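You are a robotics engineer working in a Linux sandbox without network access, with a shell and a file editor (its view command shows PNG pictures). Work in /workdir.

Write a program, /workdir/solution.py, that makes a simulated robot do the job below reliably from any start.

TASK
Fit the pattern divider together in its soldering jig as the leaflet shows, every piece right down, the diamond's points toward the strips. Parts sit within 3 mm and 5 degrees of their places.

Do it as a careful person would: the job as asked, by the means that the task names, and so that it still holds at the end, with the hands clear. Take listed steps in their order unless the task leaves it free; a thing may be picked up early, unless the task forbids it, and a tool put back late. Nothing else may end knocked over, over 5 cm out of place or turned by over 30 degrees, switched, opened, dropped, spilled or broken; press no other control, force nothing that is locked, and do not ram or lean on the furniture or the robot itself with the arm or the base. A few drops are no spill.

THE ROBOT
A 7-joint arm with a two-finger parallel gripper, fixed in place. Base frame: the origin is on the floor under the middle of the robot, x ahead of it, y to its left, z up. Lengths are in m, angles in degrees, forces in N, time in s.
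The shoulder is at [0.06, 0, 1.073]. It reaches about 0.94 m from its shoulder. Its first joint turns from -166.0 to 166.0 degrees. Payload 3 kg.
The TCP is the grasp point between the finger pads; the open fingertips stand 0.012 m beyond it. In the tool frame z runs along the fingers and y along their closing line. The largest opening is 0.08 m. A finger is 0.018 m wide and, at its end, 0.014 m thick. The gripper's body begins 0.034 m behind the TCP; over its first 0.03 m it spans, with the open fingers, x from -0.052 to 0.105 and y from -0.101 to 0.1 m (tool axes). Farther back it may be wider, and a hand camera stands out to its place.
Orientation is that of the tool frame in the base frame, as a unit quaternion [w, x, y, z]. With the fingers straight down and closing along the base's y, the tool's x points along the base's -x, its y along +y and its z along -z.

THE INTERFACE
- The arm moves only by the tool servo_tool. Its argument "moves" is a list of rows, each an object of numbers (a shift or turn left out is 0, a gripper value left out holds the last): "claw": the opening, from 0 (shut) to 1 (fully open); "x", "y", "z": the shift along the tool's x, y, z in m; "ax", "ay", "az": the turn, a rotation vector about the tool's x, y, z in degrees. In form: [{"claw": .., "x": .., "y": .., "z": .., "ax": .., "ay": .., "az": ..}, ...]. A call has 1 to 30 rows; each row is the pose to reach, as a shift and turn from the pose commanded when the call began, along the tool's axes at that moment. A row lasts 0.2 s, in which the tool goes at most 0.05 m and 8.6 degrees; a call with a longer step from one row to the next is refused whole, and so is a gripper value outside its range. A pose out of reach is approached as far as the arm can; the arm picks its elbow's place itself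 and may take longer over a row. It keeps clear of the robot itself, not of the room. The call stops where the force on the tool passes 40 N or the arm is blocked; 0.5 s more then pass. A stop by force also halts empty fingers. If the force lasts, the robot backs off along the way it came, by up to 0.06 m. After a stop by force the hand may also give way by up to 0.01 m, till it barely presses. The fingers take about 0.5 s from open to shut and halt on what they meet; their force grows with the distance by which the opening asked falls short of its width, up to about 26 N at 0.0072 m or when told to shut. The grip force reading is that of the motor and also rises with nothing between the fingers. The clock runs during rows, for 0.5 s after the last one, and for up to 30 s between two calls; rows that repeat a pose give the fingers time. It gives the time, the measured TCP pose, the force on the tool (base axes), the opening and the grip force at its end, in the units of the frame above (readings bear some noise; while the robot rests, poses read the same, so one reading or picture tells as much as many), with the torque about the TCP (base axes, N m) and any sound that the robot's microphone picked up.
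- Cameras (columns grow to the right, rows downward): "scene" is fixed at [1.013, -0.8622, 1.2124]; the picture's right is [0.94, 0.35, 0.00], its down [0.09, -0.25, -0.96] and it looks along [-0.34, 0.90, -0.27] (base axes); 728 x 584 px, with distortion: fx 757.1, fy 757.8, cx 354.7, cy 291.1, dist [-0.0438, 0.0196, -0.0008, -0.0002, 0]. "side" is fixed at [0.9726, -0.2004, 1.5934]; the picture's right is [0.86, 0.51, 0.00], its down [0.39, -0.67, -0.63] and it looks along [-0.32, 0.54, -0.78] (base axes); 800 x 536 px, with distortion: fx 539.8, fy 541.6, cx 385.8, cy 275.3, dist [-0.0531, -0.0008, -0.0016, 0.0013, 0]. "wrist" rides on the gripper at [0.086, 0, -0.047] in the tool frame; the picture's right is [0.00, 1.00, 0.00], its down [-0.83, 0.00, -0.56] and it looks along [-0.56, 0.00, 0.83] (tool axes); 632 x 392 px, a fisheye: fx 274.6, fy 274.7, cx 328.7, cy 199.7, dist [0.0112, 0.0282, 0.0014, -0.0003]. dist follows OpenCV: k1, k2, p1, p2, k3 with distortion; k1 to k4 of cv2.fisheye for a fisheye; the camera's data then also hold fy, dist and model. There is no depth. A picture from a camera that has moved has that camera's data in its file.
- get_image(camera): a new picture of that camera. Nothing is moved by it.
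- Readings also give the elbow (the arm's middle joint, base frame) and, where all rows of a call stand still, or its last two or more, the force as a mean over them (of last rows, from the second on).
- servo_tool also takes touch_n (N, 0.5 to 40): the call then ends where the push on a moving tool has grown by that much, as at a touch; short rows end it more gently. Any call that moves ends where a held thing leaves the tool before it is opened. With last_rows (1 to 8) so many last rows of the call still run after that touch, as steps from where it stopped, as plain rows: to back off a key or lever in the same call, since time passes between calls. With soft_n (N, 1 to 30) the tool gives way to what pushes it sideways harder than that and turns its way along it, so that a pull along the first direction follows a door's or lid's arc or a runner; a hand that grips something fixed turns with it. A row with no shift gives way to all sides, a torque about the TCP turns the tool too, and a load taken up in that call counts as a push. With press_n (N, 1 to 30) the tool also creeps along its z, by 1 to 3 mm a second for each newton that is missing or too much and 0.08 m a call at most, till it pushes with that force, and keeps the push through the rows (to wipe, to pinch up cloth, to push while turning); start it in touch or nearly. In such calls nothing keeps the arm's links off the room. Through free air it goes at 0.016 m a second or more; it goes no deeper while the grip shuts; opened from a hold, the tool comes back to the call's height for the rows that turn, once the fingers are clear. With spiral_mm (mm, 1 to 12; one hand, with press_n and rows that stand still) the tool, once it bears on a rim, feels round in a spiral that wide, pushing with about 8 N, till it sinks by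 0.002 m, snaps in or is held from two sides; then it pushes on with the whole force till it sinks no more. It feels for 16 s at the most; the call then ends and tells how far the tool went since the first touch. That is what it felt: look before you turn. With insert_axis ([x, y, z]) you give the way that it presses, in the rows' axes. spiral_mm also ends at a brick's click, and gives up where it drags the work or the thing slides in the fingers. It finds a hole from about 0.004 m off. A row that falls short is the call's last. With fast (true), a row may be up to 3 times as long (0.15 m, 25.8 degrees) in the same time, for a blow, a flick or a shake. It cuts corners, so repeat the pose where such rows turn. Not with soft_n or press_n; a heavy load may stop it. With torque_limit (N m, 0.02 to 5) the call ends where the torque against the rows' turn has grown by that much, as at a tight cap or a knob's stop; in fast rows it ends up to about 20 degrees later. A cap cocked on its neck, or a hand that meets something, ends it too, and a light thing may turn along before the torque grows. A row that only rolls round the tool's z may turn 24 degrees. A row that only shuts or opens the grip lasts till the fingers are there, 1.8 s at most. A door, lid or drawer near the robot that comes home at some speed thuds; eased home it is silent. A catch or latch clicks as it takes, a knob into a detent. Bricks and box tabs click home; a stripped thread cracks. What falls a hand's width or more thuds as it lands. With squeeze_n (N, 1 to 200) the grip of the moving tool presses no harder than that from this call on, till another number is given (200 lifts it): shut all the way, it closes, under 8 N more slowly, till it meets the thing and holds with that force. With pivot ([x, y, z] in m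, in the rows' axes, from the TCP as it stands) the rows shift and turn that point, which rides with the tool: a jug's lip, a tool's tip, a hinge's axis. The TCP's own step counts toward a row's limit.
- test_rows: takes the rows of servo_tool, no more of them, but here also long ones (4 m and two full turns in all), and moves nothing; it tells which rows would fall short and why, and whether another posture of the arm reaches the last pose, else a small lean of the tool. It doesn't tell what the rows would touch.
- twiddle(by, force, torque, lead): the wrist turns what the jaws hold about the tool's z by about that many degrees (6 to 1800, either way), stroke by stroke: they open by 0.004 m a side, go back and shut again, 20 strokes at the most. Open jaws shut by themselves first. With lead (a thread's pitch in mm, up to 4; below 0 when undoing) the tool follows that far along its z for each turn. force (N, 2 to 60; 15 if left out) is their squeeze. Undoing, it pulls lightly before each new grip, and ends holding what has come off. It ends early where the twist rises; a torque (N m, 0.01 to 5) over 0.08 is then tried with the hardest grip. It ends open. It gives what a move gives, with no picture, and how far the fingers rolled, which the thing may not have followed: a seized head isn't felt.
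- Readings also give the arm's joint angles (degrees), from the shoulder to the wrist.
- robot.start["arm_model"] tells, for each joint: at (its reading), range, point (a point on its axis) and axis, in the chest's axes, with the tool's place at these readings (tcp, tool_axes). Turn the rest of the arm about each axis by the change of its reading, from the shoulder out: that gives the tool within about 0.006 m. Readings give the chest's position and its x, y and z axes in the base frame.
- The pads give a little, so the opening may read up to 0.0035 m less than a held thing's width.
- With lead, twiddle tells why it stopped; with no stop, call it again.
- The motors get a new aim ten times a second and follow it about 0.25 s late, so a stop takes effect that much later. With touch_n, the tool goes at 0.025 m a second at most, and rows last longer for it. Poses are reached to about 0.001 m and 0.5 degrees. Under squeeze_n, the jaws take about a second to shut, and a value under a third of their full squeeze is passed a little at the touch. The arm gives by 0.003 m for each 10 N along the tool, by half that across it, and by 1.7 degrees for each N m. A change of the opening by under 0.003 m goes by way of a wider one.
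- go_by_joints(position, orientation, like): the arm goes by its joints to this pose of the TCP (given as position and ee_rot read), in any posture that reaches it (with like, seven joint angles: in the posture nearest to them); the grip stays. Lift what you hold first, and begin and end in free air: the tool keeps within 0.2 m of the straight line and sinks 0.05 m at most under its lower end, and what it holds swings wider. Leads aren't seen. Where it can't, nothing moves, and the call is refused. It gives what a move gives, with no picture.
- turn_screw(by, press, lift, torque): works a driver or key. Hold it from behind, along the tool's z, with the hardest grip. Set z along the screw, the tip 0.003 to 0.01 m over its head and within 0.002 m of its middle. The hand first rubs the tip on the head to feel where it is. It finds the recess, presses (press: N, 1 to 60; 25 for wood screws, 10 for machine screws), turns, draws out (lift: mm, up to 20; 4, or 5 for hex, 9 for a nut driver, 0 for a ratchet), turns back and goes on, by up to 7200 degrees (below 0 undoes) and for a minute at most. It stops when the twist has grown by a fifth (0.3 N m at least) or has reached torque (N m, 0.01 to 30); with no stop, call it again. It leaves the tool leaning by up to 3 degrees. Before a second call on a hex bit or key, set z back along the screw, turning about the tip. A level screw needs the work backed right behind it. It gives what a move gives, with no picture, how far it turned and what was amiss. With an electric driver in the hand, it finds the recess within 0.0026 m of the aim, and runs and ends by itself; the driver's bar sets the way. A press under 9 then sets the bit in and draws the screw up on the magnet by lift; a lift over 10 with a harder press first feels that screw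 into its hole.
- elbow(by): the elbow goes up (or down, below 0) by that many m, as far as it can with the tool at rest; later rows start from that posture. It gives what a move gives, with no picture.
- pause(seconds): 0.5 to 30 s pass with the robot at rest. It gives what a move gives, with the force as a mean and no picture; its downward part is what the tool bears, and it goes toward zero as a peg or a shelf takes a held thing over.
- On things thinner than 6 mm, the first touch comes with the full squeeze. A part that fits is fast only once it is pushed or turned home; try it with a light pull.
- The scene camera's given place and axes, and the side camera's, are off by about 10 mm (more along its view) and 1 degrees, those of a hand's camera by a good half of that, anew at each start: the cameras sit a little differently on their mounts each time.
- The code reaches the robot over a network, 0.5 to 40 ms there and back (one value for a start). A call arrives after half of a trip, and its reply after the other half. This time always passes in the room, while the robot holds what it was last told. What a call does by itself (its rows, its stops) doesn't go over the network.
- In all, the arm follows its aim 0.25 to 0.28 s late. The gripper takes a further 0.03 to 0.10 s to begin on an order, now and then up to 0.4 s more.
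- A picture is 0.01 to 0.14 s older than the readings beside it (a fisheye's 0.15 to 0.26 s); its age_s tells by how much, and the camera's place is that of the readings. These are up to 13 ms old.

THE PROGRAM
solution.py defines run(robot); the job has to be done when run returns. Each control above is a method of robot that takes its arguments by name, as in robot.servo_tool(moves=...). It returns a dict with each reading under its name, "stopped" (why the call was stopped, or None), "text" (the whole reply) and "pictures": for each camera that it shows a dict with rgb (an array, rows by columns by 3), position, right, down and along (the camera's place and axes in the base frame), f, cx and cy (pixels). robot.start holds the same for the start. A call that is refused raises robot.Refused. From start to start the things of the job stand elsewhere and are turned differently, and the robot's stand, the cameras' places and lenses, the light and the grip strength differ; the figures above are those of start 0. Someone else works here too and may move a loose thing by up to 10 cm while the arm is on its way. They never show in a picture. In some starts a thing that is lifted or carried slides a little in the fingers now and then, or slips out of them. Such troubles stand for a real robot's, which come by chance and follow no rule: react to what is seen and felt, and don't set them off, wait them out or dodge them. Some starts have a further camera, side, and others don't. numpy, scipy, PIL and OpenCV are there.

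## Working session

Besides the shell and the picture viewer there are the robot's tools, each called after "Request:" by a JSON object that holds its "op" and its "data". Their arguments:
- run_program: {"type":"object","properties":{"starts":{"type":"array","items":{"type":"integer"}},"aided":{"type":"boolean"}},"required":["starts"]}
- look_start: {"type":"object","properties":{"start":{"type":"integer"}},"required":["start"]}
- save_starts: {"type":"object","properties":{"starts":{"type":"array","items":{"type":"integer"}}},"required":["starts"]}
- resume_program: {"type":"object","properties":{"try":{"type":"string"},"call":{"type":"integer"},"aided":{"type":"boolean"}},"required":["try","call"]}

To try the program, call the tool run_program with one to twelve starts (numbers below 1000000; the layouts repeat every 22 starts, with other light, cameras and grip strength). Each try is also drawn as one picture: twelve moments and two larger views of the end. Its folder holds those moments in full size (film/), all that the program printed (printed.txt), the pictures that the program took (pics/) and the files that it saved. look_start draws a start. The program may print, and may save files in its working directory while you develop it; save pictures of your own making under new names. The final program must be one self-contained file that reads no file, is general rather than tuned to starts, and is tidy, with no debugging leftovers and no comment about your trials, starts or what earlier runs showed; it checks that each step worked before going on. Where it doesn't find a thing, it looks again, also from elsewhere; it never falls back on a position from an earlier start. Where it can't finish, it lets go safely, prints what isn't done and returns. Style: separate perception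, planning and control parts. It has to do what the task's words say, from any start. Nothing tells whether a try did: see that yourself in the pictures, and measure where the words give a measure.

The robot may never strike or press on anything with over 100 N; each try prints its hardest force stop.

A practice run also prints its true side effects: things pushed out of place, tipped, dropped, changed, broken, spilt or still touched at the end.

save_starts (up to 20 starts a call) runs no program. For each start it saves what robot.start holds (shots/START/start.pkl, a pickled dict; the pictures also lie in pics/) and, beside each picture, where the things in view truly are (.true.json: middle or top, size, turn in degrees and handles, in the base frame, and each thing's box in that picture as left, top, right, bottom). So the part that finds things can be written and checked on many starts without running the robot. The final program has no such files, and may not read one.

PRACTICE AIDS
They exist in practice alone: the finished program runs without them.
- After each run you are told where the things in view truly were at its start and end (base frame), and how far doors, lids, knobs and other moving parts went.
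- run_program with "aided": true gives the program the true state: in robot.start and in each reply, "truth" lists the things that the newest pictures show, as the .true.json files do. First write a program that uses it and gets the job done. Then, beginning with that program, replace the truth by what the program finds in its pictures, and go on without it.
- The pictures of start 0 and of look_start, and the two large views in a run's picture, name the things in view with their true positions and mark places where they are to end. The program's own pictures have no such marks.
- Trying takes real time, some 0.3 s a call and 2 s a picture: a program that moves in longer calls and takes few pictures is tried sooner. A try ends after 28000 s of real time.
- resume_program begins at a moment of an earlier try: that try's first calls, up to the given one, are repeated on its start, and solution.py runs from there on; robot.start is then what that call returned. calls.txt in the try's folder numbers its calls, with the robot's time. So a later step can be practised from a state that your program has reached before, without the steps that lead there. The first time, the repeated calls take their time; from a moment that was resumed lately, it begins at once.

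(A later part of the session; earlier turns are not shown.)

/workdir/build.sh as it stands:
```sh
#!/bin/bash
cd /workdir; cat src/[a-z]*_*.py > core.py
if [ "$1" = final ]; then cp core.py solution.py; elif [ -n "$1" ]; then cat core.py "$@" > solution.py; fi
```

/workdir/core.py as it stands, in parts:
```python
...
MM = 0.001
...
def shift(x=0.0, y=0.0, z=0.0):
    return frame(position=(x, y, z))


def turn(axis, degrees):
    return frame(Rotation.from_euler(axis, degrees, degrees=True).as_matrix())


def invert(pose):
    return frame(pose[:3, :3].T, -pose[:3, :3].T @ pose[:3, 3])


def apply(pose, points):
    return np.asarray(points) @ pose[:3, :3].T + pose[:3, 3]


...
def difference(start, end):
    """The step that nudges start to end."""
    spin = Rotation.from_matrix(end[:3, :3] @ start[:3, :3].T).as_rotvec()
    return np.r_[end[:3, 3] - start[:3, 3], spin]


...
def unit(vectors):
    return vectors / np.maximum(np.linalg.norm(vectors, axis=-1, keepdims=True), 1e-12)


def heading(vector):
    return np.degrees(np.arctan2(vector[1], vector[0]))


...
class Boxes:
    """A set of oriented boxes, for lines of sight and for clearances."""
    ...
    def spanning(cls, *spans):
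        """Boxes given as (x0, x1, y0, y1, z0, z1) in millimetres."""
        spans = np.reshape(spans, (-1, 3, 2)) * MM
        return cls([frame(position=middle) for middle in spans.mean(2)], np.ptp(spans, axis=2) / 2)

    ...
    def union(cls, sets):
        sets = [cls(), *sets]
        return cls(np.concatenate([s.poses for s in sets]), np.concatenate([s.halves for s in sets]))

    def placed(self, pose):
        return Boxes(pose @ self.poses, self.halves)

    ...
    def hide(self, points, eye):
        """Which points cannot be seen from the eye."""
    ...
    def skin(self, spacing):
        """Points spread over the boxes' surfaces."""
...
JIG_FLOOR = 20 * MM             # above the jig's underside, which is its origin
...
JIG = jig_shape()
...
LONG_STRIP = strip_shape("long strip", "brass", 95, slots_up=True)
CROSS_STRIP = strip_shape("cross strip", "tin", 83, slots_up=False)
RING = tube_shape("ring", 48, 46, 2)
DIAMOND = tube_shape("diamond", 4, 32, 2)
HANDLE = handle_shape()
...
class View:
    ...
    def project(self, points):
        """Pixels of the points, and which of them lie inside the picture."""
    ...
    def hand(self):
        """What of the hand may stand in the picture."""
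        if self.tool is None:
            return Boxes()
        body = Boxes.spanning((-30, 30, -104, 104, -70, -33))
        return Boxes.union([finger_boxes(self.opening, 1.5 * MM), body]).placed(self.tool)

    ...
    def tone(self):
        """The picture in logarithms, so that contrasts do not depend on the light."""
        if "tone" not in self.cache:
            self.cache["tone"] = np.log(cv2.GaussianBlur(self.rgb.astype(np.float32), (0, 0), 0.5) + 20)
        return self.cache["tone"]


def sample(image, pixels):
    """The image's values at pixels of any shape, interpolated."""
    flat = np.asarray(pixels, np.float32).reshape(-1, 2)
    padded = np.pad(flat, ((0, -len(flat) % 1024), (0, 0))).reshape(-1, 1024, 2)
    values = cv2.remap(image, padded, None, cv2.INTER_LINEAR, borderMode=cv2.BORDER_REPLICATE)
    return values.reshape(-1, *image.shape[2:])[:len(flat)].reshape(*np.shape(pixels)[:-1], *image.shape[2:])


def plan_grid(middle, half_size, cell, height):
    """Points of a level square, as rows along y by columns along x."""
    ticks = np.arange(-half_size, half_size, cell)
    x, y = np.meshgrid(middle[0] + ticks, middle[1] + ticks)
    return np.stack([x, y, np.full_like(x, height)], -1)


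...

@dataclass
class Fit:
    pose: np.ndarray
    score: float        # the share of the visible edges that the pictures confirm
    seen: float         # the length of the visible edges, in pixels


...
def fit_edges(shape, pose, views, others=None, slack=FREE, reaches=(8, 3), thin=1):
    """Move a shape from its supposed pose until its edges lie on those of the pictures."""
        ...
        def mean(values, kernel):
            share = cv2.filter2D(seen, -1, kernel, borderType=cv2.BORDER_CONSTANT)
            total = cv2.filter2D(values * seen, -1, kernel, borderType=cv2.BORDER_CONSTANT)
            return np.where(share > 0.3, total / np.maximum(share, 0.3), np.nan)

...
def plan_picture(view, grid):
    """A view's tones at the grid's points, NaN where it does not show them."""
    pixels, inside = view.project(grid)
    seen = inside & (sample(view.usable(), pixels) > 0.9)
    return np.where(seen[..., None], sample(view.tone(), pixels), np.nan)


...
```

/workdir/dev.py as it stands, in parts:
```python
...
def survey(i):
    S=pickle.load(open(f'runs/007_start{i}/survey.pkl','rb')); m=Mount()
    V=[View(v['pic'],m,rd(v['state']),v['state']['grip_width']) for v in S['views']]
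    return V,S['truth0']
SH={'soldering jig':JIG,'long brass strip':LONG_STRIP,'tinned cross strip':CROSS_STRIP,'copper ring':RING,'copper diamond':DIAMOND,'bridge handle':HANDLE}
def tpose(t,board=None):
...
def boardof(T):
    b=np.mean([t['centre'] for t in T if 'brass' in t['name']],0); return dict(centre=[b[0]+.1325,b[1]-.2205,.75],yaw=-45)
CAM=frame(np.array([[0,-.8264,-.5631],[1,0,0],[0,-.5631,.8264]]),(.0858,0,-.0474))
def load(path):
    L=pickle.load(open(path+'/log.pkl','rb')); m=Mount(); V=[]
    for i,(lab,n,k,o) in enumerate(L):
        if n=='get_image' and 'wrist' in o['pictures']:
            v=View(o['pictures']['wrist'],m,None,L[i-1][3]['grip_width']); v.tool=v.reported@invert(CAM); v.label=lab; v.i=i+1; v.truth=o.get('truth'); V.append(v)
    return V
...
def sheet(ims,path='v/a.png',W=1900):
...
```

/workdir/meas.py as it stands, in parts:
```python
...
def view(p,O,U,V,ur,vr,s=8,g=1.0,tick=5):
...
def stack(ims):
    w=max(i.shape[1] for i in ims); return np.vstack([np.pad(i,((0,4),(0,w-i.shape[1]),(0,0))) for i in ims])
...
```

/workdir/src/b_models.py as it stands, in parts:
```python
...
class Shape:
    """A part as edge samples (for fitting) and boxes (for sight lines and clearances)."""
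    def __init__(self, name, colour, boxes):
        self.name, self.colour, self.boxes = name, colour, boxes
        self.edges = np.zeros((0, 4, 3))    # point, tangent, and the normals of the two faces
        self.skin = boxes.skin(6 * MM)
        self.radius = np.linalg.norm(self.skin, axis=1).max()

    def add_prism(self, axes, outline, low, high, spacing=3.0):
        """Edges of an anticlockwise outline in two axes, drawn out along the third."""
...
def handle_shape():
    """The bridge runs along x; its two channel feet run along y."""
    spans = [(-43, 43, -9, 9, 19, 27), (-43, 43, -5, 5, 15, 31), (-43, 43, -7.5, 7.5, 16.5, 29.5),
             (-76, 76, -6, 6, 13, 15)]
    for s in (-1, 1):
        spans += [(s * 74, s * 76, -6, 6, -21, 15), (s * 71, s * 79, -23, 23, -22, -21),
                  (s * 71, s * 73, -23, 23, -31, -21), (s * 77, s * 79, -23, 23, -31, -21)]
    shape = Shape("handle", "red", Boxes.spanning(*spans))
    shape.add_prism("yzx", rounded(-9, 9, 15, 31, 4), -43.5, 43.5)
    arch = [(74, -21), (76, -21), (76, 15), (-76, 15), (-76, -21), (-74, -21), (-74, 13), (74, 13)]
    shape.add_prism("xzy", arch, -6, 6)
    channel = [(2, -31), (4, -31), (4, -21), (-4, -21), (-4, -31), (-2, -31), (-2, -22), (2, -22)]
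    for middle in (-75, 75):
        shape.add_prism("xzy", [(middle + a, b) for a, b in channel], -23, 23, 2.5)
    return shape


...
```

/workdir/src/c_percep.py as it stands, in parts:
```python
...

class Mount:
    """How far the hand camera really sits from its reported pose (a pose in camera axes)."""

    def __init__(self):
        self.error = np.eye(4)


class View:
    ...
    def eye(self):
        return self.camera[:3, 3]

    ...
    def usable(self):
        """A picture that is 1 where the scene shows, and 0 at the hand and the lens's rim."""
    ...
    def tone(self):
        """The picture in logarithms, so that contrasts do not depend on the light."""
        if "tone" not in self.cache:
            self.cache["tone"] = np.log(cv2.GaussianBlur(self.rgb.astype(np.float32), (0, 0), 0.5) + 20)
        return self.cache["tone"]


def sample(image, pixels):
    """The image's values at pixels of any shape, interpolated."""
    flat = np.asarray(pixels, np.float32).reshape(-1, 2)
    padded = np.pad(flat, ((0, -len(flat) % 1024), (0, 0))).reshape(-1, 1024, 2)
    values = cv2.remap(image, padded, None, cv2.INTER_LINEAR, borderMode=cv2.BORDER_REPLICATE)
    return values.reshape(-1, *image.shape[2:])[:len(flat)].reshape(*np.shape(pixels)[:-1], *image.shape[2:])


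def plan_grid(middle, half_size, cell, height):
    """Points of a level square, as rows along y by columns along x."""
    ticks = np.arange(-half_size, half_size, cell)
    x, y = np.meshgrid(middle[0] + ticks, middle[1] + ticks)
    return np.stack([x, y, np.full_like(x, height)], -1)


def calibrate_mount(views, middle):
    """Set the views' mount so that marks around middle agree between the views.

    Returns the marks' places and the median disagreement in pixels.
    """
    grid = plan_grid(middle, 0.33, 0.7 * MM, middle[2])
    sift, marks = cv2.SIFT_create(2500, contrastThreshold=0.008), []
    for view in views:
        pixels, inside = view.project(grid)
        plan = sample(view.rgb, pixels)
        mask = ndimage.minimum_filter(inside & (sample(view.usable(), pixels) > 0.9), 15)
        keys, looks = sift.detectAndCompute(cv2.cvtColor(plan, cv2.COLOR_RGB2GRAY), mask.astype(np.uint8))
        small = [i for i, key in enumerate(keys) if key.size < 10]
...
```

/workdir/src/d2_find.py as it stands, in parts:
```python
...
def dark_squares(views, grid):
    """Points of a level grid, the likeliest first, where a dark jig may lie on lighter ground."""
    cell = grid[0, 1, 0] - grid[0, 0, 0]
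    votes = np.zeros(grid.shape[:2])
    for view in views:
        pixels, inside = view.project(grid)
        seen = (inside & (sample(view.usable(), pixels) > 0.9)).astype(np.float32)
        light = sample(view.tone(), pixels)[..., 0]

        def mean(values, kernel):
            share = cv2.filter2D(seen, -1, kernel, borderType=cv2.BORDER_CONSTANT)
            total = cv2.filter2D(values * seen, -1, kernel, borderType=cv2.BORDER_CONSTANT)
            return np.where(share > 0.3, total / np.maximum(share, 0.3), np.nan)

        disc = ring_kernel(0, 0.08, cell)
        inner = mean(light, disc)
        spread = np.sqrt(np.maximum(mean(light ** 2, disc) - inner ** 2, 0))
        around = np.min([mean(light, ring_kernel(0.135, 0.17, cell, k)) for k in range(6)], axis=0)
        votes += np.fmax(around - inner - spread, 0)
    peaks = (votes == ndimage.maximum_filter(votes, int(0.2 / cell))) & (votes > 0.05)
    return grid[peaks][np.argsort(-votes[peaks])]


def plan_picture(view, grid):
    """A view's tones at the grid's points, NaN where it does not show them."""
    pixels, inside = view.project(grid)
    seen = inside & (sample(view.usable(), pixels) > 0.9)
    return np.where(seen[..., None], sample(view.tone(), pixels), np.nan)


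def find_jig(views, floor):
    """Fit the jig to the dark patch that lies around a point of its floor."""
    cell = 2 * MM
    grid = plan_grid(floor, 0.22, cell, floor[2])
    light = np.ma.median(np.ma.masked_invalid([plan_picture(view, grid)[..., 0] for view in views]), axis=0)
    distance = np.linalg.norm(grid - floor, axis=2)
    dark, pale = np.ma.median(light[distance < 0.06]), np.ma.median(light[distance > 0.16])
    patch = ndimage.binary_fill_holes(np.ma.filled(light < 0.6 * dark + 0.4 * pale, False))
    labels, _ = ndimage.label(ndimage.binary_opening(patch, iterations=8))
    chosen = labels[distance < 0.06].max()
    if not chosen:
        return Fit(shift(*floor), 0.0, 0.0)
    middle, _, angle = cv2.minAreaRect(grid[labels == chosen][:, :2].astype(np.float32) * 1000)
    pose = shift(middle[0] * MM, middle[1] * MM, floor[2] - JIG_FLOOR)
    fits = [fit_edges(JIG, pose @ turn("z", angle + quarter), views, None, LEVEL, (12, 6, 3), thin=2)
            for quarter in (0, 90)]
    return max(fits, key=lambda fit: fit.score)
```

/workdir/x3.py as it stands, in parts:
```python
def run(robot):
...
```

```bash
cd /workdir && cat > t10.py <<'E'
from dev import *
C=pickle.load(open('cal007.pkl','rb'))
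np.set_printoptions(precision=2)
for i in range(11):
    V,T=survey(i); B=boardof(T); items=[(SH[t['name']],tpose(t,B)) for t in T if t['name'] in SH]
    V[0].mount.error=C[i][0]
    E=[]
    for k,(sh,P) in enumerate(items):
        if sh in(RING,DIAMOND,JIG,HANDLE):
            oth=Boxes.union([s.boxes.placed(p) for j,(s,p) in enumerate(items) if j!=k])
            f=fit_edges(sh,P,V,oth); E.append((f.pose-P)[:3,3]*1000)
    b=np.array([difference(v.reported@invert(CAM),v.tool) for v in V])
    print(i,'seen-true',np.mean(E,0),np.std(E,0),'reading-cam',b.mean(0)[:3]*1000,np.degrees(b.mean(0)[3:]),np.degrees(b.std(0)[3:]))
    # colours
    J=C[i][1]; g=np.nanmedian([plan_picture(v,apply(J,plan_grid([0,0],.07,.004,.02))) for v in V],axis=(0,1,2))
    def col(pts):
        o=[]
        for v in V:
            px,ins=v.project(pts); al=Boxes.union([s.boxes.placed(p) for s,p in items]+[v.hand()])
            ok=ins&~al.hide(pts+unit(v.eye-pts)*.002,v.eye); t=sample(v.tone(),px)[ok]; o.append(t)
        t=np.concatenate(o); c=np.c_[t[:,0]-t[:,1],t[:,1]-t[:,2],t[:,1]]; return np.percentile(c,[20,50,80],axis=0)
    s=''
    for nm,pts in [('cu',np.concatenate([apply(p,np.array([[.023*np.cos(a),.023*np.sin(a),0] for a in np.arange(0,6.28,.3)])) for s,p in items if s is RING])),
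       ('red',np.concatenate([apply(p,np.array([[x,0,.031] for x in np.arange(-.035,.035,.005)])) for s,p in items if s is HANDLE])),
       ('brass',np.concatenate([apply(p,np.array([[x,0,0] for x in np.arange(-.06,.06,.012)])) for s,p in items if s is LONG_STRIP])),
       ('tin',np.concatenate([apply(p,np.array([[x,0,0] for x in np.arange(-.06,.06,.012)])) for s,p in items if s is CROSS_STRIP])),
       ('board',apply(shift(*B['centre'])@turn('z',-45),np.array([[x,-.135,0] for x in np.arange(-.3,.3,.01)]))),
       ('bench',apply(shift(*B['centre'])@turn('z',-45),np.array([[x,-.18,-.01] for x in np.arange(-.3,.3,.01)])))]:
        c=col(pts); s+=f' {nm} a{c[0,0]:.2f}-{c[2,0]:.2f} b{c[0,1]:.2f}-{c[2,1]:.2f}'
    print('   jig %.2f %.2f'%(g[0]-g[1],g[1]-g[2]),s)
E
python t10.py 2>&1 | grep -v Warn
```

```text
0 seen-true [-0.23 -0.89 -0.63] [0.63 0.26 0.34] reading-cam [0.47 0.91 0.  ] [-0.04  0.09  0.04] [0.06 0.03 0.04]
   jig 0.10 0.09  cu a0.47-0.69 b0.46-0.67 red a0.89-0.98 b0.18-0.21 brass a0.36-0.39 b0.76-0.87 tin a0.17-0.19 b0.21-0.26 board a0.21-0.24 b0.35-0.37 bench a0.35-0.37 b0.40-0.46
1 seen-true [ 1.41 -0.88  0.78] [0.31 0.17 0.38] reading-cam [-1.32  0.86  0.06] [ 0.07 -0.   -0.04] [0.06 0.05 0.06]
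   jig 0.10 0.10  cu a0.43-0.67 b0.41-0.67 red a0.70-0.99 b0.17-0.20 brass a0.35-0.38 b0.76-0.85 tin a0.18-0.22 b0.24-0.30 board a0.22-0.23 b0.33-0.36 bench a0.33-0.36 b0.38-0.43
2 seen-true [ 0.62 -1.09  0.23] [0.23 0.27 0.3 ] reading-cam [-0.41  1.17  0.06] [ 0.02 -0.    0.04] [0.05 0.07 0.04]
   jig 0.04 0.02  cu a0.34-0.58 b0.33-0.52 red a0.57-0.95 b0.07-0.09 brass a0.30-0.33 b0.65-0.75 tin a0.09-0.12 b0.10-0.15 board a0.15-0.17 b0.25-0.27 bench a0.28-0.30 b0.33-0.35
3 seen-true [ 1.75  0.09 -0.16] [0.42 0.57 0.29] reading-cam [-1.38 -0.14  0.12] [0.01 0.08 0.  ] [0.05 0.05 0.04]
   jig 0.04 0.00  cu a0.35-0.62 b0.31-0.58 red a0.62-0.95 b0.07-0.09 brass a0.30-0.34 b0.64-0.79 tin a0.10-0.13 b0.10-0.15 board a0.15-0.17 b0.23-0.25 bench a0.27-0.30 b0.32-0.35
4 seen-true [ 0.34  0.99 -0.42] [0.4  0.31 0.39] reading-cam [-0.43 -1.03  0.12] [ 0.09 -0.01  0.04] [0.03 0.06 0.04]
   jig 0.09 0.07  cu a0.46-0.68 b0.43-0.64 red a0.67-0.97 b0.15-0.23 brass a0.34-0.37 b0.68-0.79 tin a0.15-0.17 b0.17-0.22 board a0.21-0.24 b0.32-0.34 bench a0.35-0.36 b0.39-0.43
5 seen-true [-0.52 -1.15 -1.24] [0.27 0.36 0.34] reading-cam [0.31 1.21 0.01] [-0.07 -0.01 -0.04] [0.05 0.05 0.04]
   jig 0.02 0.01  cu a0.35-0.61 b0.35-0.59 red a0.52-0.85 b0.09-0.16 brass a0.30-0.35 b0.70-0.90 tin a0.08-0.11 b0.12-0.16 board a0.10-0.14 b0.25-0.27 bench a0.25-0.28 b0.35-0.38
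6 seen-true [-0.67  1.32  0.13] [0.31 0.66 0.85] reading-cam [ 0.85 -0.61  0.09] [-0.05 -0.05  0.08] [0.04 0.04 0.04]
   jig 0.07 0.02  cu a0.40-0.65 b0.34-0.60 red a0.60-0.94 b0.10-0.15 brass a0.33-0.35 b0.68-0.78 tin a0.13-0.15 b0.13-0.16 board a0.18-0.20 b0.26-0.28 bench a0.31-0.33 b0.32-0.35
7 seen-true [-1.08 -0.28  0.31] [0.41 0.19 0.6 ] reading-cam [ 0.73 -0.16  2.45] [ 0.07 -0.04 -0.03] [0.05 0.04 0.02]
   jig 0.10 0.09  cu a0.47-0.70 b0.47-0.68 red a0.68-0.99 b0.16-0.21 brass a0.37-0.42 b0.76-0.91 tin a0.16-0.19 b0.20-0.24 board a0.19-0.22 b0.33-0.36 bench a0.33-0.36 b0.42-0.47
8 seen-true [-1.05 -0.39 -1.56] [0.27 0.44 0.28] reading-cam [0.84 0.23 0.  ] [ 0.02 -0.04  0.05] [0.07 0.08 0.02]
   jig 0.07 0.08  cu a0.41-0.66 b0.42-0.68 red a0.40-0.80 b0.19-0.45 brass a0.33-0.36 b0.79-0.93 tin a0.12-0.15 b0.18-0.22 board a0.17-0.20 b0.32-0.35 bench a0.30-0.33 b0.41-0.46
9 seen-true [ 0.46 -1.46 -1.07] [0.41 0.27 0.82] reading-cam [-0.34  1.2   0.05] [ 0.05  0.08 -0.06] [0.03 0.05 0.03]
   jig 0.02 0.00  cu a0.39-0.60 b0.37-0.58 red a0.77-0.92 b0.08-0.10 brass a0.28-0.33 b0.69-0.85 tin a0.08-0.11 b0.12-0.17 board a0.12-0.14 b0.24-0.26 bench a0.25-0.28 b0.33-0.37
10 seen-true [ 1.14 -0.99  0.1 ] [0.58 0.33 0.5 ] reading-cam [-1.01  0.42  0.07] [ 0.1   0.01 -0.  ] [0.04 0.05 0.04]
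   jig 0.07 0.09  cu a0.43-0.65 b0.44-0.66 red a0.88-0.97 b0.16-0.18 brass a0.34-0.39 b0.75-0.84 tin a0.14-0.17 b0.20-0.25 board a0.19-0.20 b0.33-0.35 bench a0.31-0.33 b0.39-0.43
```

```bash
cd /workdir && python - <<'E'
s=open('src/c_percep.py').read()
s=s.replace('''class Mount:
    """How far the hand camera really sits from its reported pose (a pose in camera axes)."""

    def __init__(self):
        self.error = np.eye(4)
''','''@dataclass
class Mount:
    """What is learned about a camera during the run."""
    error: np.ndarray = field(default_factory=lambda: np.eye(4))    # its true pose in the reported
    grey: np.ndarray = field(default_factory=lambda: np.zeros(2))   # the hues of a grey thing
''')
s=s.replace('''        return self.cache["tone"]
''','''        return self.cache["tone"]

    def hues(self):
        """Redness and yellowness of each pixel."""
        logs = np.log(cv2.GaussianBlur(self.rgb.astype(np.float32), (0, 0), 0.7) + 4)
        return (logs[..., :2] - logs[..., 1:] - self.mount.grey).astype(np.float32)

    def colour(self, name):
        """How well each pixel matches a material, from 0 to 1."""
        if name not in self.cache:
            red, yellow = np.moveaxis(self.hues(), -1, 0)
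            margins = {"copper": (red - 0.5, yellow - 0.45 * red, 1.7 * red - yellow),
                       "red": (red - 0.7, 0.45 * red - yellow),
                       "brass": (yellow - 0.65, yellow - 1.7 * red),
                       "tin": (0.22 - red, 0.3 - yellow)}[name]
            self.cache[name] = np.clip(np.min(margins, axis=0) / 0.15 + 0.5, 0, 1)
        return self.cache[name]

    def slopes(self):
        """Products of the tones' gradients: along columns squared, mixed, along rows squared."""
        if "slopes" not in self.cache:
            x, y = (cv2.Sobel(self.tone(), -1, *order, scale=1 / 8) for order in ((1, 0), (0, 1)))
            self.cache["slopes"] = np.stack([np.sum(a * b, 2) for a, b in ((x, x), (x, y), (y, y))], -1)
        return self.cache["slopes"]

    def read(self, image, points):
        """The image's values at points in space, and which of the points the view shows."""
        pixels, inside = self.project(points)
        return sample(image, pixels), inside & (sample(self.usable(), pixels) > 0.9)
''')
open('src/c_percep.py','w').write(s)
s=open('src/d2_find.py').read()
s=s.replace('''        pixels, inside = view.project(grid)
        seen = (inside & (sample(view.usable(), pixels) > 0.9)).astype(np.float32)
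        light = sample(view.tone(), pixels)[..., 0]
''','''        tones, seen = view.read(view.tone(), grid)
        light, seen = tones[..., 0], seen.astype(np.float32)
''')
a=s.index('def plan_picture'); b=s.index('def find_jig')
s=s[:a]+s[b:]
s=s.replace('''    light = np.ma.median(np.ma.masked_invalid([plan_picture(view, grid)[..., 0] for view in views]), axis=0)
''','''    tones, seen = map(np.array, zip(*[view.read(view.tone(), grid) for view in views]))
    light = np.ma.median(np.ma.array(tones[..., 0], mask=~seen), axis=0)
''')
s+='''

def balance_colours(views, jig):
    """Take the empty jig's floor as grey."""
    floor = apply(jig, plan_grid((0, 0), 0.07, 5 * MM, JIG_FLOOR))
    hues = np.concatenate([values[seen] for values, seen in (v.read(v.hues(), floor) for v in views)])
    views[0].mount.grey = views[0].mount.grey + np.median(hues, axis=0)


def nearest_views(views, point, count=4):
    """The views that show a point from nearest by."""
    showing = [view for view in views if view.read(view.usable(), point[None])[1][0]]
    return sorted(showing, key=lambda view: np.linalg.norm(view.eye - point))[:count]


def colour_votes(views, colour, points):
    """How well the views agree that the points have a colour."""
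    values, seen = map(np.array, zip(*[view.read(view.colour(colour), points) for view in views]))
    return np.sum(values * seen, axis=0) / np.maximum(seen.sum(0), min(2, len(views)))


def colour_spots(views, colour, middle, half_size):
    """Middles of the lumps of a colour on and just above the ground at middle."""
    cell = 3 * MM
    grids = np.array([plan_grid(middle, half_size, cell, middle[2] + z * MM) for z in range(2, 96, 6)])
    solid = np.maximum(colour_votes(views, colour, grids) - 0.3, 0) ** 2
    mass = ndimage.gaussian_filter(solid, (1.2, 5, 5))
    peaks = (mass == ndimage.maximum_filter(mass, (31, 13, 13))) & (mass > 0.012)
    spots = []
    for spot in grids[peaks][np.argsort(-mass[peaks])][:10]:
        near = np.linalg.norm(grids[0, ..., :2] - spot[:2], axis=-1) < 0.06
        points, weights = grids[:, near].reshape(-1, 3), solid[:, near].ravel()
        for _ in range(4):
            inside = weights * (np.linalg.norm(points - spot, axis=1) < (0.05 if colour == "red" else 0.034))
            spot = inside @ points / inside.sum()
        spread = np.cov(points.T, aweights=inside, ddof=0)
        spots.append((spot, np.linalg.eigh(spread)[1][:, -1]))
    return spots


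def first_guesses(shape, spot, axis):
    """Poses from which a fit reaches any way that the shape may stand or lie at a coloured spot."""
    if shape is HANDLE:
        along = shift(*spot) @ turn("z", heading(axis))
        return [along @ turn("x", roll) @ shift(z=-23 * MM) for roll in (0, -25, 25, -60, 60, -106, 106)]
    leans = [(0, 0)] + [(way, 30) for way in range(0, 360, 60)] + [(way, 60) for way in range(0, 360, 45)]
    leans += [(way, 90) for way in range(0, 180, 30)]
    spins = (0,) if shape is RING else (0, 30, 60)
    return [shift(*spot) @ turn("z", way) @ turn("y", lean) @ turn("z", spin)
            for way, lean in leans for spin in spins]


def best_fit(shape, guesses, views, others):
    """Fit roughly from each guess, then finely from the best few."""
    rough = [fit_edges(shape, pose, views[:3], others, reaches=(8, 4), thin=3) for pose in guesses]
    rough.sort(key=lambda fit: -fit.score)
    return max((fit_edges(shape, fit.pose, views, others, reaches=(6, 3)) for fit in rough[:3]),
               key=lambda fit: fit.score)


def find_coloured(shapes, views, ground, half_size, others):
    """Fits, with their shapes, to the lumps of those shapes' colour."""
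    found = []
    for spot, axis in colour_spots(views, shapes[0].colour, ground, half_size):
        near, boxes = nearest_views(views, spot), others.near(spot[None], 0.15)
        fits = [(shape, best_fit(shape, first_guesses(shape, spot, axis), near, boxes)) for shape in shapes]
        found.append(max(fits, key=lambda pair: pair[1].score))
    return found
'''
open('src/d2_find.py','w').write(s)
E
./build.sh; cat >> dev.py <<'E'
def surveyed(i):
    C=pickle.load(open('cal007.pkl','rb')); V,T=survey(i); B=boardof(T); V[0].mount.error=C[i][0]; J=C[i][1]
    b=np.mean([difference(v.reported@invert(CAM),v.tool) for v in V],0)[:3]*(1,1,0)
    items=[(SH[t['name']],shift(*-b)@tpose(t,B)) for t in T if t['name'] in SH]
    balance_colours(V,J)
    return V,J,items
def match(sh,P,items):
    s,Q=min(items,key=lambda it:np.linalg.norm(it[1][:3,3]-P[:3,3]))
    ax=2 if s in(RING,DIAMOND) else 0
    a=np.degrees(np.arccos(min(1,abs(P[:3,ax]@Q[:3,ax]))))
    r=np.degrees(np.arccos(min(1,max(abs(P[:3,0]@Q[:3,0]),abs(P[:3,0]@Q[:3,1]))))) if s is DIAMOND else 0 if s is RING else np.degrees(np.arccos(np.clip(P[:3,2]@Q[:3,2],-1,1)))
    return f'{"ok" if s is sh else s.name} d{np.linalg.norm(P[:3,3]-Q[:3,3])*1000:.1f} a{a:.0f} r{r:.0f}'
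E
cat > t11.py <<'E'
from dev import *
for i in range(11):
    V,J,items=surveyed(i); t=time.time()
    F=find_coloured((RING,DIAMOND),V,J[:3,3],.5,JIG.boxes.placed(J))+find_coloured((HANDLE,),V,J[:3,3],.5,JIG.boxes.placed(J))
    print(i,round(time.time()-t,1),' | '.join(f'{s.name[0]} {f.score:.2f} '+match(s,f.pose,items) for s,f in F))
E
python t11.py
```

```text
0 15.8 r 0.66 ok d1.7 a1 r0 | r 0.67 ok d0.3 a2 r0 | d 0.74 ok d1.3 a2 r1 | r 0.73 ok d1.5 a1 r0 | d 0.50 ring d7.8 a34 r0 | d 0.62 long strip d186.6 a70 r97 | h 0.24 ok d64.3 a84 r118 | h 0.28 ok d47.2 a72 r14
1 15.3 r 0.73 ok d0.8 a1 r0 | r 0.63 ok d0.5 a2 r0 | d 0.67 ok d0.4 a1 r1 | r 0.76 ok d0.8 a1 r0 | r 0.71 ok d0.9 a1 r0 | h 0.36 ok d6.8 a15 r11
2 15.0 r 0.86 ok d0.5 a0 r0 | r 0.81 ok d0.6 a0 r0 | r 0.82 ok d0.4 a0 r0 | d 0.82 ok d0.2 a11 r3 | r 0.76 ok d0.5 a1 r0 | r 0.76 ok d0.5 a0 r0 | h 0.81 ok d1.0 a1 r5 | h 0.38 long strip d260.9 a67 r12
3 15.4 r 0.61 ok d0.8 a2 r0 | d 0.62 ok d2.6 a3 r2 | r 0.58 ok d0.8 a3 r0 | r 0.56 ok d0.8 a3 r0 | r 0.54 ok d0.9 a1 r0 | d 0.49 long strip d214.0 a21 r29 | r 0.56 ok d0.8 a1 r0 | h 0.23 ok d15.5 a36 r24 | h 0.32 ok d157.5 a15 r62
4 14.4 r 0.78 ok d0.5 a1 r0 | r 0.80 ok d1.2 a0 r0 | r 0.78 ok d2.2 a1 r0 | d 0.79 ok d0.9 a0 r0 | r 0.82 ok d0.6 a0 r0 | r 0.55 handle d26.0 a89 r58 | d 0.60 long strip d116.4 a57 r90 | h 0.36 ok d21.2 a60 r69 | h 0.47 ok d125.6 a76 r50
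5 16.9 r 0.68 ok d1.8 a9 r0 | d 0.69 ok d1.6 a1 r1 | r 0.66 ok d0.5 a1 r0 | r 0.63 ok d1.5 a2 r0 | r 0.61 ok d1.3 a2 r0 | d 0.63 long strip d206.3 a81 r84 | d 0.59 handle d41.4 a84 r18 | h 0.35 ok d15.1 a20 r18 | h 0.36 cross strip d206.3 a37 r106
6 14.7 d 0.51 ring d8.1 a44 r0 | r 0.61 ok d1.1 a1 r0 | d 0.59 ok d1.1 a6 r2 | r 0.58 ok d2.2 a6 r0 | r 0.62 ok d1.2 a2 r0 | h 0.33 ok d3.9 a11 r2 | h 0.23 ok d122.9 a62 r1
7 14.0 r 0.73 ok d1.1 a3 r0 | d 0.78 ok d0.3 a1 r1 | r 0.73 ok d0.7 a0 r0 | d 0.55 ring d12.7 a42 r0 | r 0.46 ok d11.5 a73 r0 | r 0.64 long strip d198.4 a72 r71 | h 0.22 ok d22.2 a47 r65 | h 0.37 long strip d275.9 a87 r109
8 14.5 r 0.71 ok d0.9 a0 r0 | r 0.66 ok d1.6 a1 r0 | d 0.73 ok d2.1 a1 r1 | r 0.70 ok d2.1 a2 r0 | r 0.64 ok d1.6 a1 r0 | d 0.64 handle d38.9 a12 r44 | d 0.58 handle d40.0 a41 r35 | h 0.34 ok d33.0 a35 r58 | h 0.43 ok d131.0 a86 r101
9 14.5 r 0.70 ok d2.7 a13 r0 | r 0.77 ok d1.8 a1 r0 | d 0.76 ok d1.4 a1 r1 | d 0.55 ring d11.6 a71 r0 | d 0.62 long strip d207.5 a66 r88 | r 0.53 ok d11.0 a18 r0 | h 0.39 ok d19.8 a28 r23 | h 0.33 jig d246.8 a71 r15
10 13.9 r 0.75 ok d1.6 a10 r0 | r 0.79 ok d1.0 a1 r0 | d 0.76 ok d1.0 a1 r1 | r 0.78 ok d0.6 a0 r0 | r 0.71 ok d1.0 a1 r0 | d 0.60 handle d28.4 a79 r24 | h 0.35 ok d17.2 a37 r30 | h 0.36 long strip d215.1 a84 r112 | h 0.39 cross strip d236.7 a11 r22
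```

```bash
cd /workdir && cat > t12.py <<'E'
from dev import *
ims=[]
for i in (0,3,6,9):
    V,J,items=surveyed(i)
    for c in('copper','red'):
        for sp,ax in colour_spots(V,c,J[:3,3],.5):
            s,Q=min(items,key=lambda it:np.linalg.norm(it[1][:3,3]-sp)); print(i,c,s.name,((sp-Q[:3,3])*1000).round(),ax.round(1))
    for k in(1,2):
        v=V[k]; ims.append(np.ascontiguousarray(v.rgb[:330,80:550,::-1])); ims.append((np.stack([v.colour('red'),np.maximum(v.colour('brass'),v.colour('tin')*.3),v.colour('copper')],-1)*255).astype('u1')[:330,80:550])
sheet(ims)
E
python t12.py
```

```text
0 copper ring [-1. -4.  9.] [-0.8  0.3 -0.5]
0 copper ring [ 1. -0.  5.] [-1.  -0.1 -0.3]
0 copper diamond [-0.  1.  2.] [-0.6  0.7  0.3]
0 copper ring [-5.  1.  6.] [ 0.1 -1.  -0.3]
0 copper ring [-3. -4. 10.] [ 0.4 -0.2  0.9]
0 copper long strip [178. -38.  40.] [ 0.3  0.8 -0.5]
0 red handle [ 1. 27. 33.] [-0.8  0.2  0.6]
0 red handle [ 35. -22.  -6.] [ 0.7 -0.4 -0.6]
3 copper ring [-3.  5.  2.] [-0.7  0.8 -0.1]
3 copper diamond [ 4. -0.  1.] [-0.6  0.7  0.4]
3 copper ring [4. 1. 4.] [-0.8  0.6 -0.2]
3 copper ring [-1.  4.  3.] [-0.4  0.9  0.1]
3 copper ring [2. 3. 4.] [-0.6  0.7 -0.2]
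3 copper long strip [198. -51.  40.] [ 0.3  0.8 -0.5]
3 copper ring [4. 2. 6.] [-0.6  0.8 -0.2]
3 red handle [-8. -4. 30.] [ 0.8  0.3 -0.5]
3 red handle [106. -97. -21.] [0.4 0.9 0.1]
6 copper ring [-2. -3. 10.] [-0.   0.1  1. ]
6 copper ring [-6.  5.  2.] [-0.8  0.6 -0.1]
6 copper diamond [-2.  3.  3.] [-0.5  0.7  0.4]
6 copper ring [-6.  0.  4.] [0.  1.  0.1]
6 copper ring [4. 1. 2.] [-0.7  0.7 -0.1]
6 red handle [-8. -4. 28.] [-0.8 -0.5  0.3]
6 red handle [  80. -114.  -21.] [-0.9  0.4  0.3]
9 copper ring [ 3. -3.  8.] [-0.8  0.3 -0.5]
9 copper ring [ 1. -0.  2.] [-0.9 -0.2 -0.2]
9 copper diamond [0. 1. 2.] [-0.5  0.8  0.3]
9 copper ring [-6. -7.  9.] [0.2 0.1 1. ]
9 copper long strip [199.   3.  37.] [ 0.3  0.9 -0.3]
9 copper ring [-8.  5. 11.] [ 0.1 -0.5  0.9]
9 red handle [-10.  -4.  29.] [ 0.9  0.3 -0.4]
9 red jig [170. 175.  60.] [-0.5 -0.7  0.4]
```

View /workdir/v/a.png

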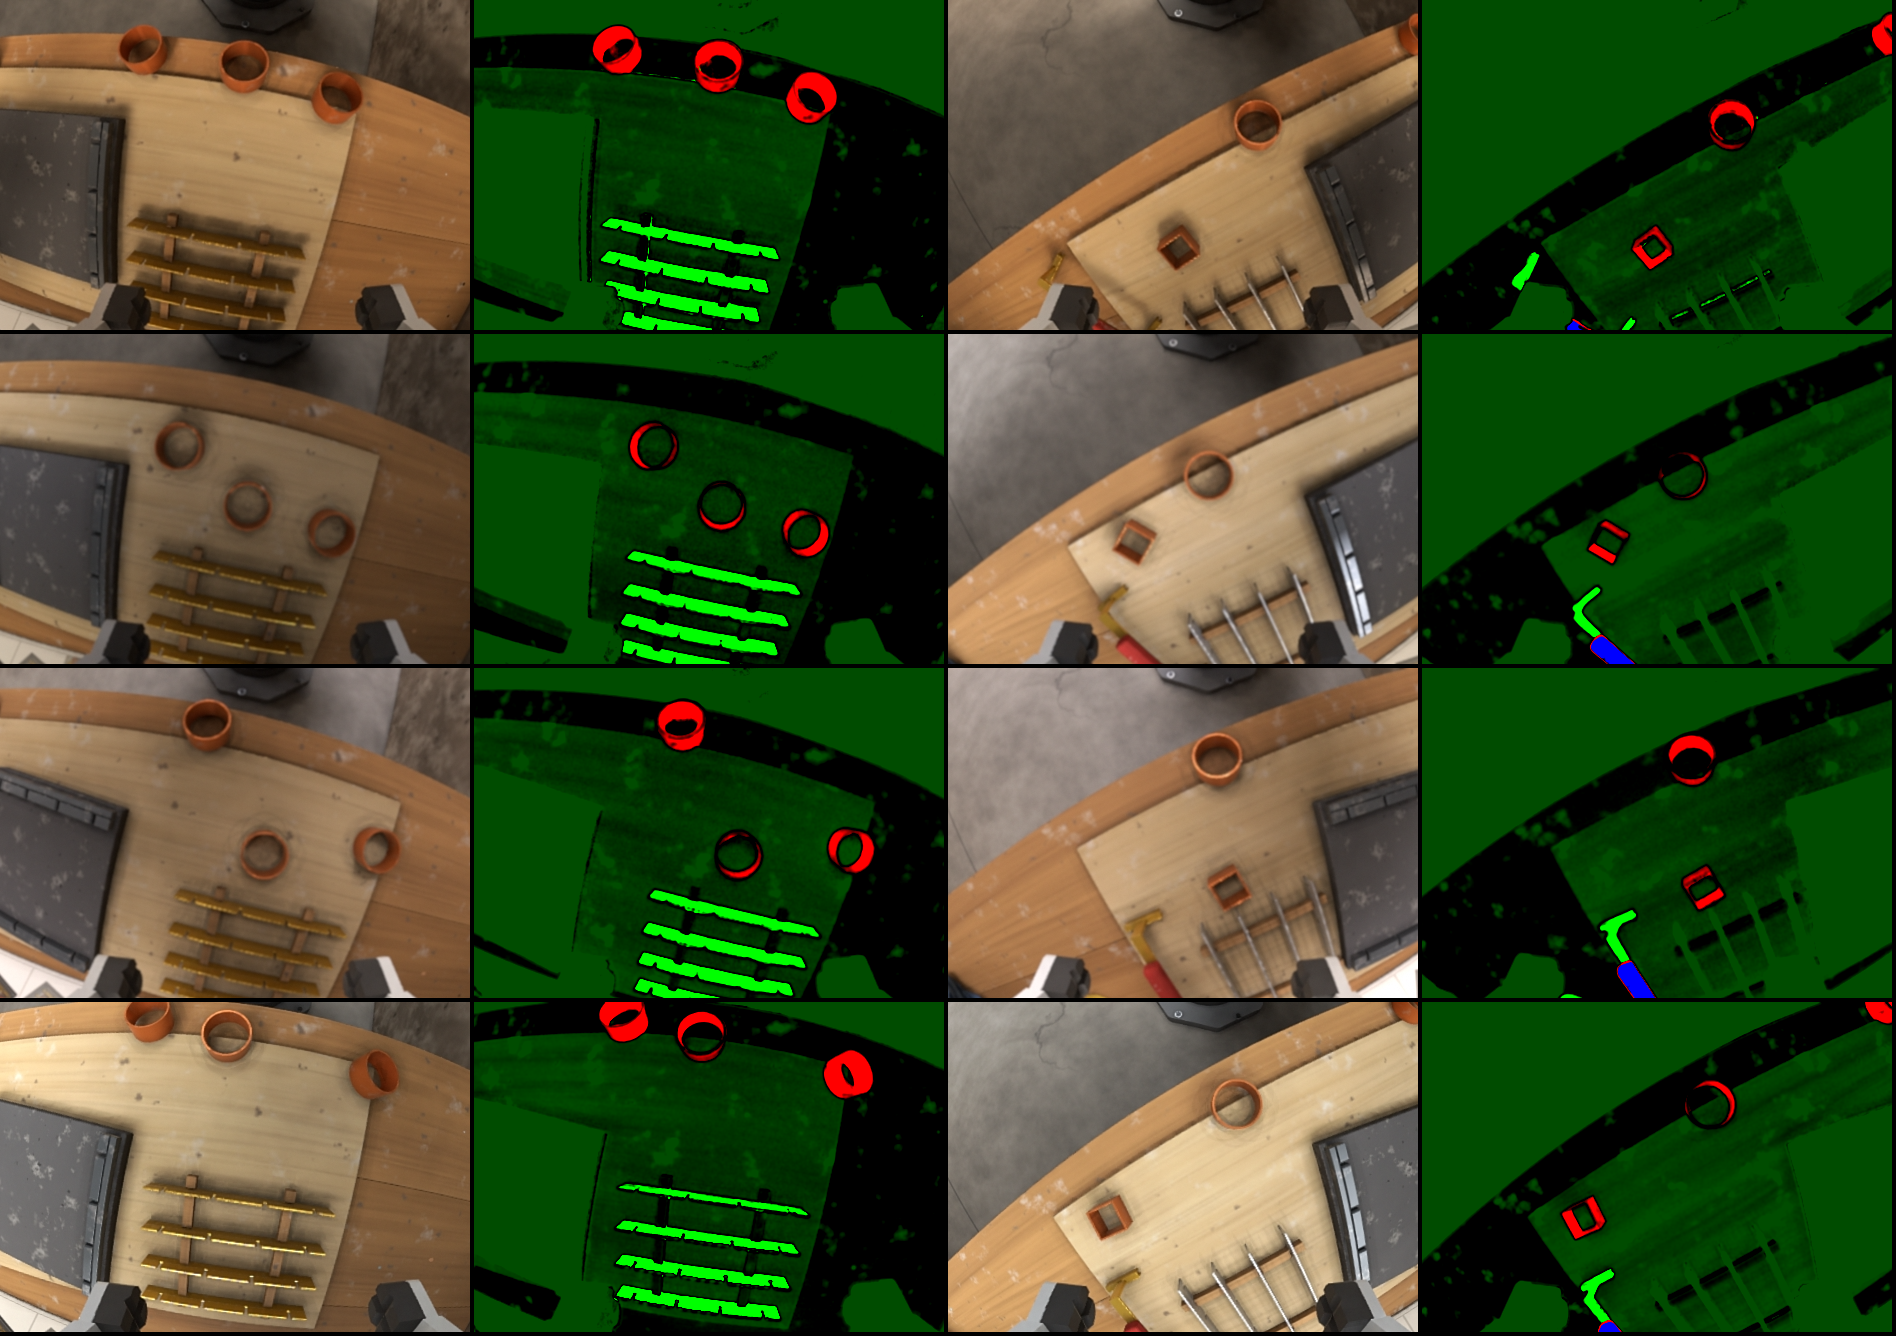

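```bash
cd /workdir && python - <<'E'
s=open('src/b_models.py').read()
s=s.replace('''        self.radius = np.linalg.norm(self.skin, axis=1).max()
''','''        self.radius = np.linalg.norm(self.skin, axis=1).max()
        self.patches = {colour: self.skin[::len(self.skin) // 150 + 1]}     # surface points by colour
''')
s=s.replace('''    shape = Shape("handle", "red", Boxes.spanning(*spans))
''','''    shape = Shape("handle", "red", Boxes.spanning(*spans))
    along = np.abs(shape.skin[:, 0])
    shape.patches = {"red": shape.skin[along < 42 * MM][::7], "brass": shape.skin[along > 48 * MM][::7]}
''')
open('src/b_models.py','w').write(s)
s=open('src/d2_find.py').read()
a=s.index('def colour_spots')
s=s[:a]+'''def colour_match(shape, pose, views, others):
    """How much of a shape's visible surface shows its colours."""
    shares = []
    for colour, points in shape.patches.items():
        points, values = apply(pose, points), [0.0]
        for view in views:
            found, seen = view.read(view.colour(colour), points)
            values.extend(found[seen & ~others.hide(points, view.eye)])
        shares.append(np.mean(values))
    return np.mean(shares)


def colour_spots(views, colour, ground, half_size):
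    """Where lumps of a colour lie on or just above the ground, the plainest first."""
    grids = np.array([plan_grid(ground, half_size, 4 * MM, ground[2] + z * MM) for z in range(2, 96, 8)])
    mass = ndimage.gaussian_filter(np.maximum(colour_votes(views, colour, grids) - 0.3, 0) ** 2, (1, 4, 4))
    peaks = (mass == ndimage.maximum_filter(mass, (25, 9, 9))) & (mass > 0.008)
    return grids[peaks][np.argsort(-mass[peaks])][:14]


def attitudes(shape):
    """Orientations near one of which a tube or the handle stands or lies."""
    if shape is HANDLE:
        return [turn("z", yaw) @ turn("y", pitch) @ turn("x", roll) for yaw in range(0, 180, 10)
                for pitch in (0, -12, 12) for roll in (0, -25, 25, -60, 60, -106, 106)]
    leans = [(0, 0)] + [(way, lean) for lean in (20, 42, 66) for way in range(0, 360, 30)]
    leans += [(way, 90) for way in range(0, 180, 20)]
    spins = (0,) if shape is RING else (0, 22, 45, 67)
    return [turn("z", way) @ turn("y", lean) @ turn("z", spin) for way, lean in leans for spin in spins]


def colour_guesses(shape, spot, views, count=6):
    """The poses around a spot in which the shape best covers its colours in the pictures."""
    cell, steps = (4 * MM, 7) if shape is HANDLE else (2.5 * MM, 6)
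    half = int((shape.radius + 0.03) / cell) + steps
    size = 2 * half + 1
    volume = spot + (np.moveaxis(np.indices((size,) * 3), 0, -1) - half) * cell
    votes = {colour: colour_votes(views, colour, volume).ravel() for colour in shape.patches}
    moves = np.array(list(itertools.product(range(-steps, steps + 1), repeat=3)))
    strides, guesses = np.array([size * size, size, 1]), []
    for attitude in attitudes(shape):
        pose = attitude @ shift(*-shape.patches[shape.colour].mean(0))
        cells = {colour: np.round(apply(pose, points) / cell + half).astype(int) @ strides
                 for colour, points in shape.patches.items()}
        match = sum(votes[colour][cells[colour][:, None] + moves @ strides].mean(0) for colour in cells)
        guesses.append((match.max(), shift(*(spot + moves[match.argmax()] * cell)) @ pose))
    return [pose for _, pose in sorted(guesses, key=lambda guess: -guess[0])[:count]]


def find_coloured(shapes, views, ground, half_size, others):
    """Shapes, each with its fit and merit, that may explain the lumps of their colour."""
    found = []
    for spot in colour_spots(views, shapes[0].colour, ground, half_size):
        near, boxes = nearest_views(views, spot), others.near(spot[None], 0.15)
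        for shape in shapes:
            fits = [fit_edges(shape, pose, near, boxes, reaches=(6, 3), thin=2)
                    for pose in colour_guesses(shape, spot, near)]
            found.extend((shape, fit, colour_match(shape, fit.pose, near, boxes)) for fit in fits)
    return found
'''
open('src/d2_find.py','w').write(s)
E
./build.sh; cat > t11.py <<'E'
from dev import *
for i in range(11):
    V,J,items=surveyed(i); t=time.time()
    F=find_coloured((RING,DIAMOND),V,J[:3,3],.5,JIG.boxes.placed(J))+find_coloured((HANDLE,),V,J[:3,3],.5,JIG.boxes.placed(J))
    F.sort(key=lambda f:-f[1].score*f[2]); G=[]
    for f in F:
        if all(np.linalg.norm(f[1].pose[:3,3]-g[1].pose[:3,3])>.03 for g in G): G.append(f)
    print(i,round(time.time()-t,1),' | '.join(f'{s.name[0]} {f.score:.2f} {c:.2f} '+match(s,f.pose,items) for s,f,c in G[:8]))
E
python t11.py
```

```text
0 9.8 r 0.68 0.87 ok d0.3 a1 r0 | r 0.73 0.74 ok d0.5 a0 r0 | r 0.66 0.83 ok d1.5 a1 r0 | r 0.73 0.74 ok d1.3 a0 r0 | h 0.74 0.72 ok d1.8 a1 r2 | d 0.44 0.69 ok d2.4 a18 r19 | h 0.39 0.48 ok d39.7 a30 r73 | d 0.44 0.34 handle d39.5 a89 r38
1 6.7 r 0.74 0.83 ok d0.8 a2 r0 | h 0.78 0.74 ok d0.8 a0 r0 | r 0.77 0.69 ok d0.8 a1 r0 | r 0.72 0.58 ok d1.1 a1 r0 | r 0.60 0.66 ok d1.2 a2 r0 | d 0.48 0.71 ok d1.6 a86 r27 | d 0.40 0.21 handle d37.8 a13 r18 | d 0.40 0.18 handle d36.1 a62 r25
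2 7.7 r 0.86 0.84 ok d0.5 a0 r0 | r 0.83 0.73 ok d0.4 a0 r0 | h 0.78 0.76 ok d1.0 a0 r0 | r 0.80 0.72 ok d0.6 a0 r0 | r 0.78 0.58 ok d0.7 a0 r0 | d 0.60 0.54 ok d6.2 a85 r82 | r 0.54 0.23 handle d37.0 a83 r24 | h 0.42 0.11 long strip d266.8 a77 r58
3 7.0 h 0.70 0.70 ok d1.1 a1 r1 | r 0.58 0.66 ok d0.8 a2 r0 | r 0.56 0.61 ok d0.9 a2 r0 | r 0.55 0.51 ok d0.6 a3 r0 | d 0.43 0.59 ok d2.4 a88 r19 | r 0.53 0.47 ok d0.9 a2 r0 | h 0.35 0.48 ok d151.0 a79 r96 | h 0.37 0.38 ok d193.3 a84 r58
4 5.7 r 0.78 0.87 ok d0.6 a1 r0 | r 0.79 0.85 ok d1.3 a0 r0 | h 0.79 0.78 ok d0.5 a0 r1 | r 0.77 0.73 ok d2.3 a1 r0 | r 0.74 0.57 ok d0.7 a0 r0 | d 0.49 0.69 ok d2.8 a86 r43 | h 0.49 0.65 ok d197.0 a40 r108 | h 0.45 0.58 ok d159.7 a64 r108
5 7.7 r 0.68 0.82 ok d1.8 a9 r0 | r 0.66 0.75 ok d0.6 a1 r0 | h 0.66 0.62 ok d3.3 a1 r1 | r 0.63 0.51 ok d1.4 a3 r0 | d 0.48 0.67 ok d2.0 a23 r24 | r 0.57 0.51 ok d1.5 a4 r0 | r 0.37 0.29 long strip d204.0 a59 r44 | d 0.41 0.23 long strip d213.2 a58 r25
6 5.8 r 0.62 0.77 ok d1.0 a2 r0 | h 0.64 0.72 ok d1.8 a0 r1 | r 0.62 0.61 ok d1.2 a3 r0 | r 0.62 0.61 ok d1.0 a1 r0 | r 0.56 0.63 ok d2.3 a5 r0 | d 0.42 0.71 ok d4.0 a89 r63 | h 0.24 0.59 ok d36.9 a28 r98 | h 0.25 0.41 ok d137.9 a44 r25
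7 6.3 r 0.72 0.81 ok d1.1 a3 r0 | h 0.72 0.73 ok d0.8 a1 r2 | r 0.72 0.72 ok d0.6 a0 r0 | r 0.77 0.66 ok d1.3 a1 r0 | d 0.78 0.62 ok d0.3 a1 r1 | r 0.56 0.60 ok d7.4 a14 r0 | r 0.46 0.34 long strip d205.1 a69 r69 | d 0.42 0.21 handle d33.0 a76 r42
8 7.1 r 0.70 0.76 ok d1.0 a1 r0 | h 0.73 0.69 ok d1.5 a0 r1 | r 0.67 0.66 ok d2.4 a3 r0 | r 0.66 0.66 ok d1.5 a1 r0 | r 0.67 0.62 ok d1.5 a1 r0 | d 0.44 0.73 ok d10.1 a79 r69 | r 0.71 0.34 handle d33.3 a70 r42 | h 0.40 0.57 ok d161.4 a5 r61
9 6.3 r 0.77 0.82 ok d1.8 a1 r0 | r 0.70 0.86 ok d2.4 a13 r0 | h 0.77 0.73 ok d1.8 a0 r1 | r 0.81 0.55 ok d1.3 a0 r0 | d 0.47 0.66 ok d8.7 a89 r37 | r 0.67 0.41 ok d1.5 a0 r0 | r 0.52 0.31 long strip d206.3 a80 r79 | h 0.33 0.12 jig d273.8 a65 r112
10 7.1 r 0.75 0.85 ok d1.6 a10 r0 | r 0.78 0.76 ok d1.0 a1 r0 | h 0.74 0.70 ok d1.2 a0 r1 | r 0.78 0.61 ok d0.6 a0 r0 | d 0.77 0.58 ok d1.0 a1 r1 | h 0.42 0.77 ok d39.5 a20 r112 | r 0.66 0.44 ok d1.2 a1 r0 | h 0.43 0.66 ok d145.4 a29 r99
```

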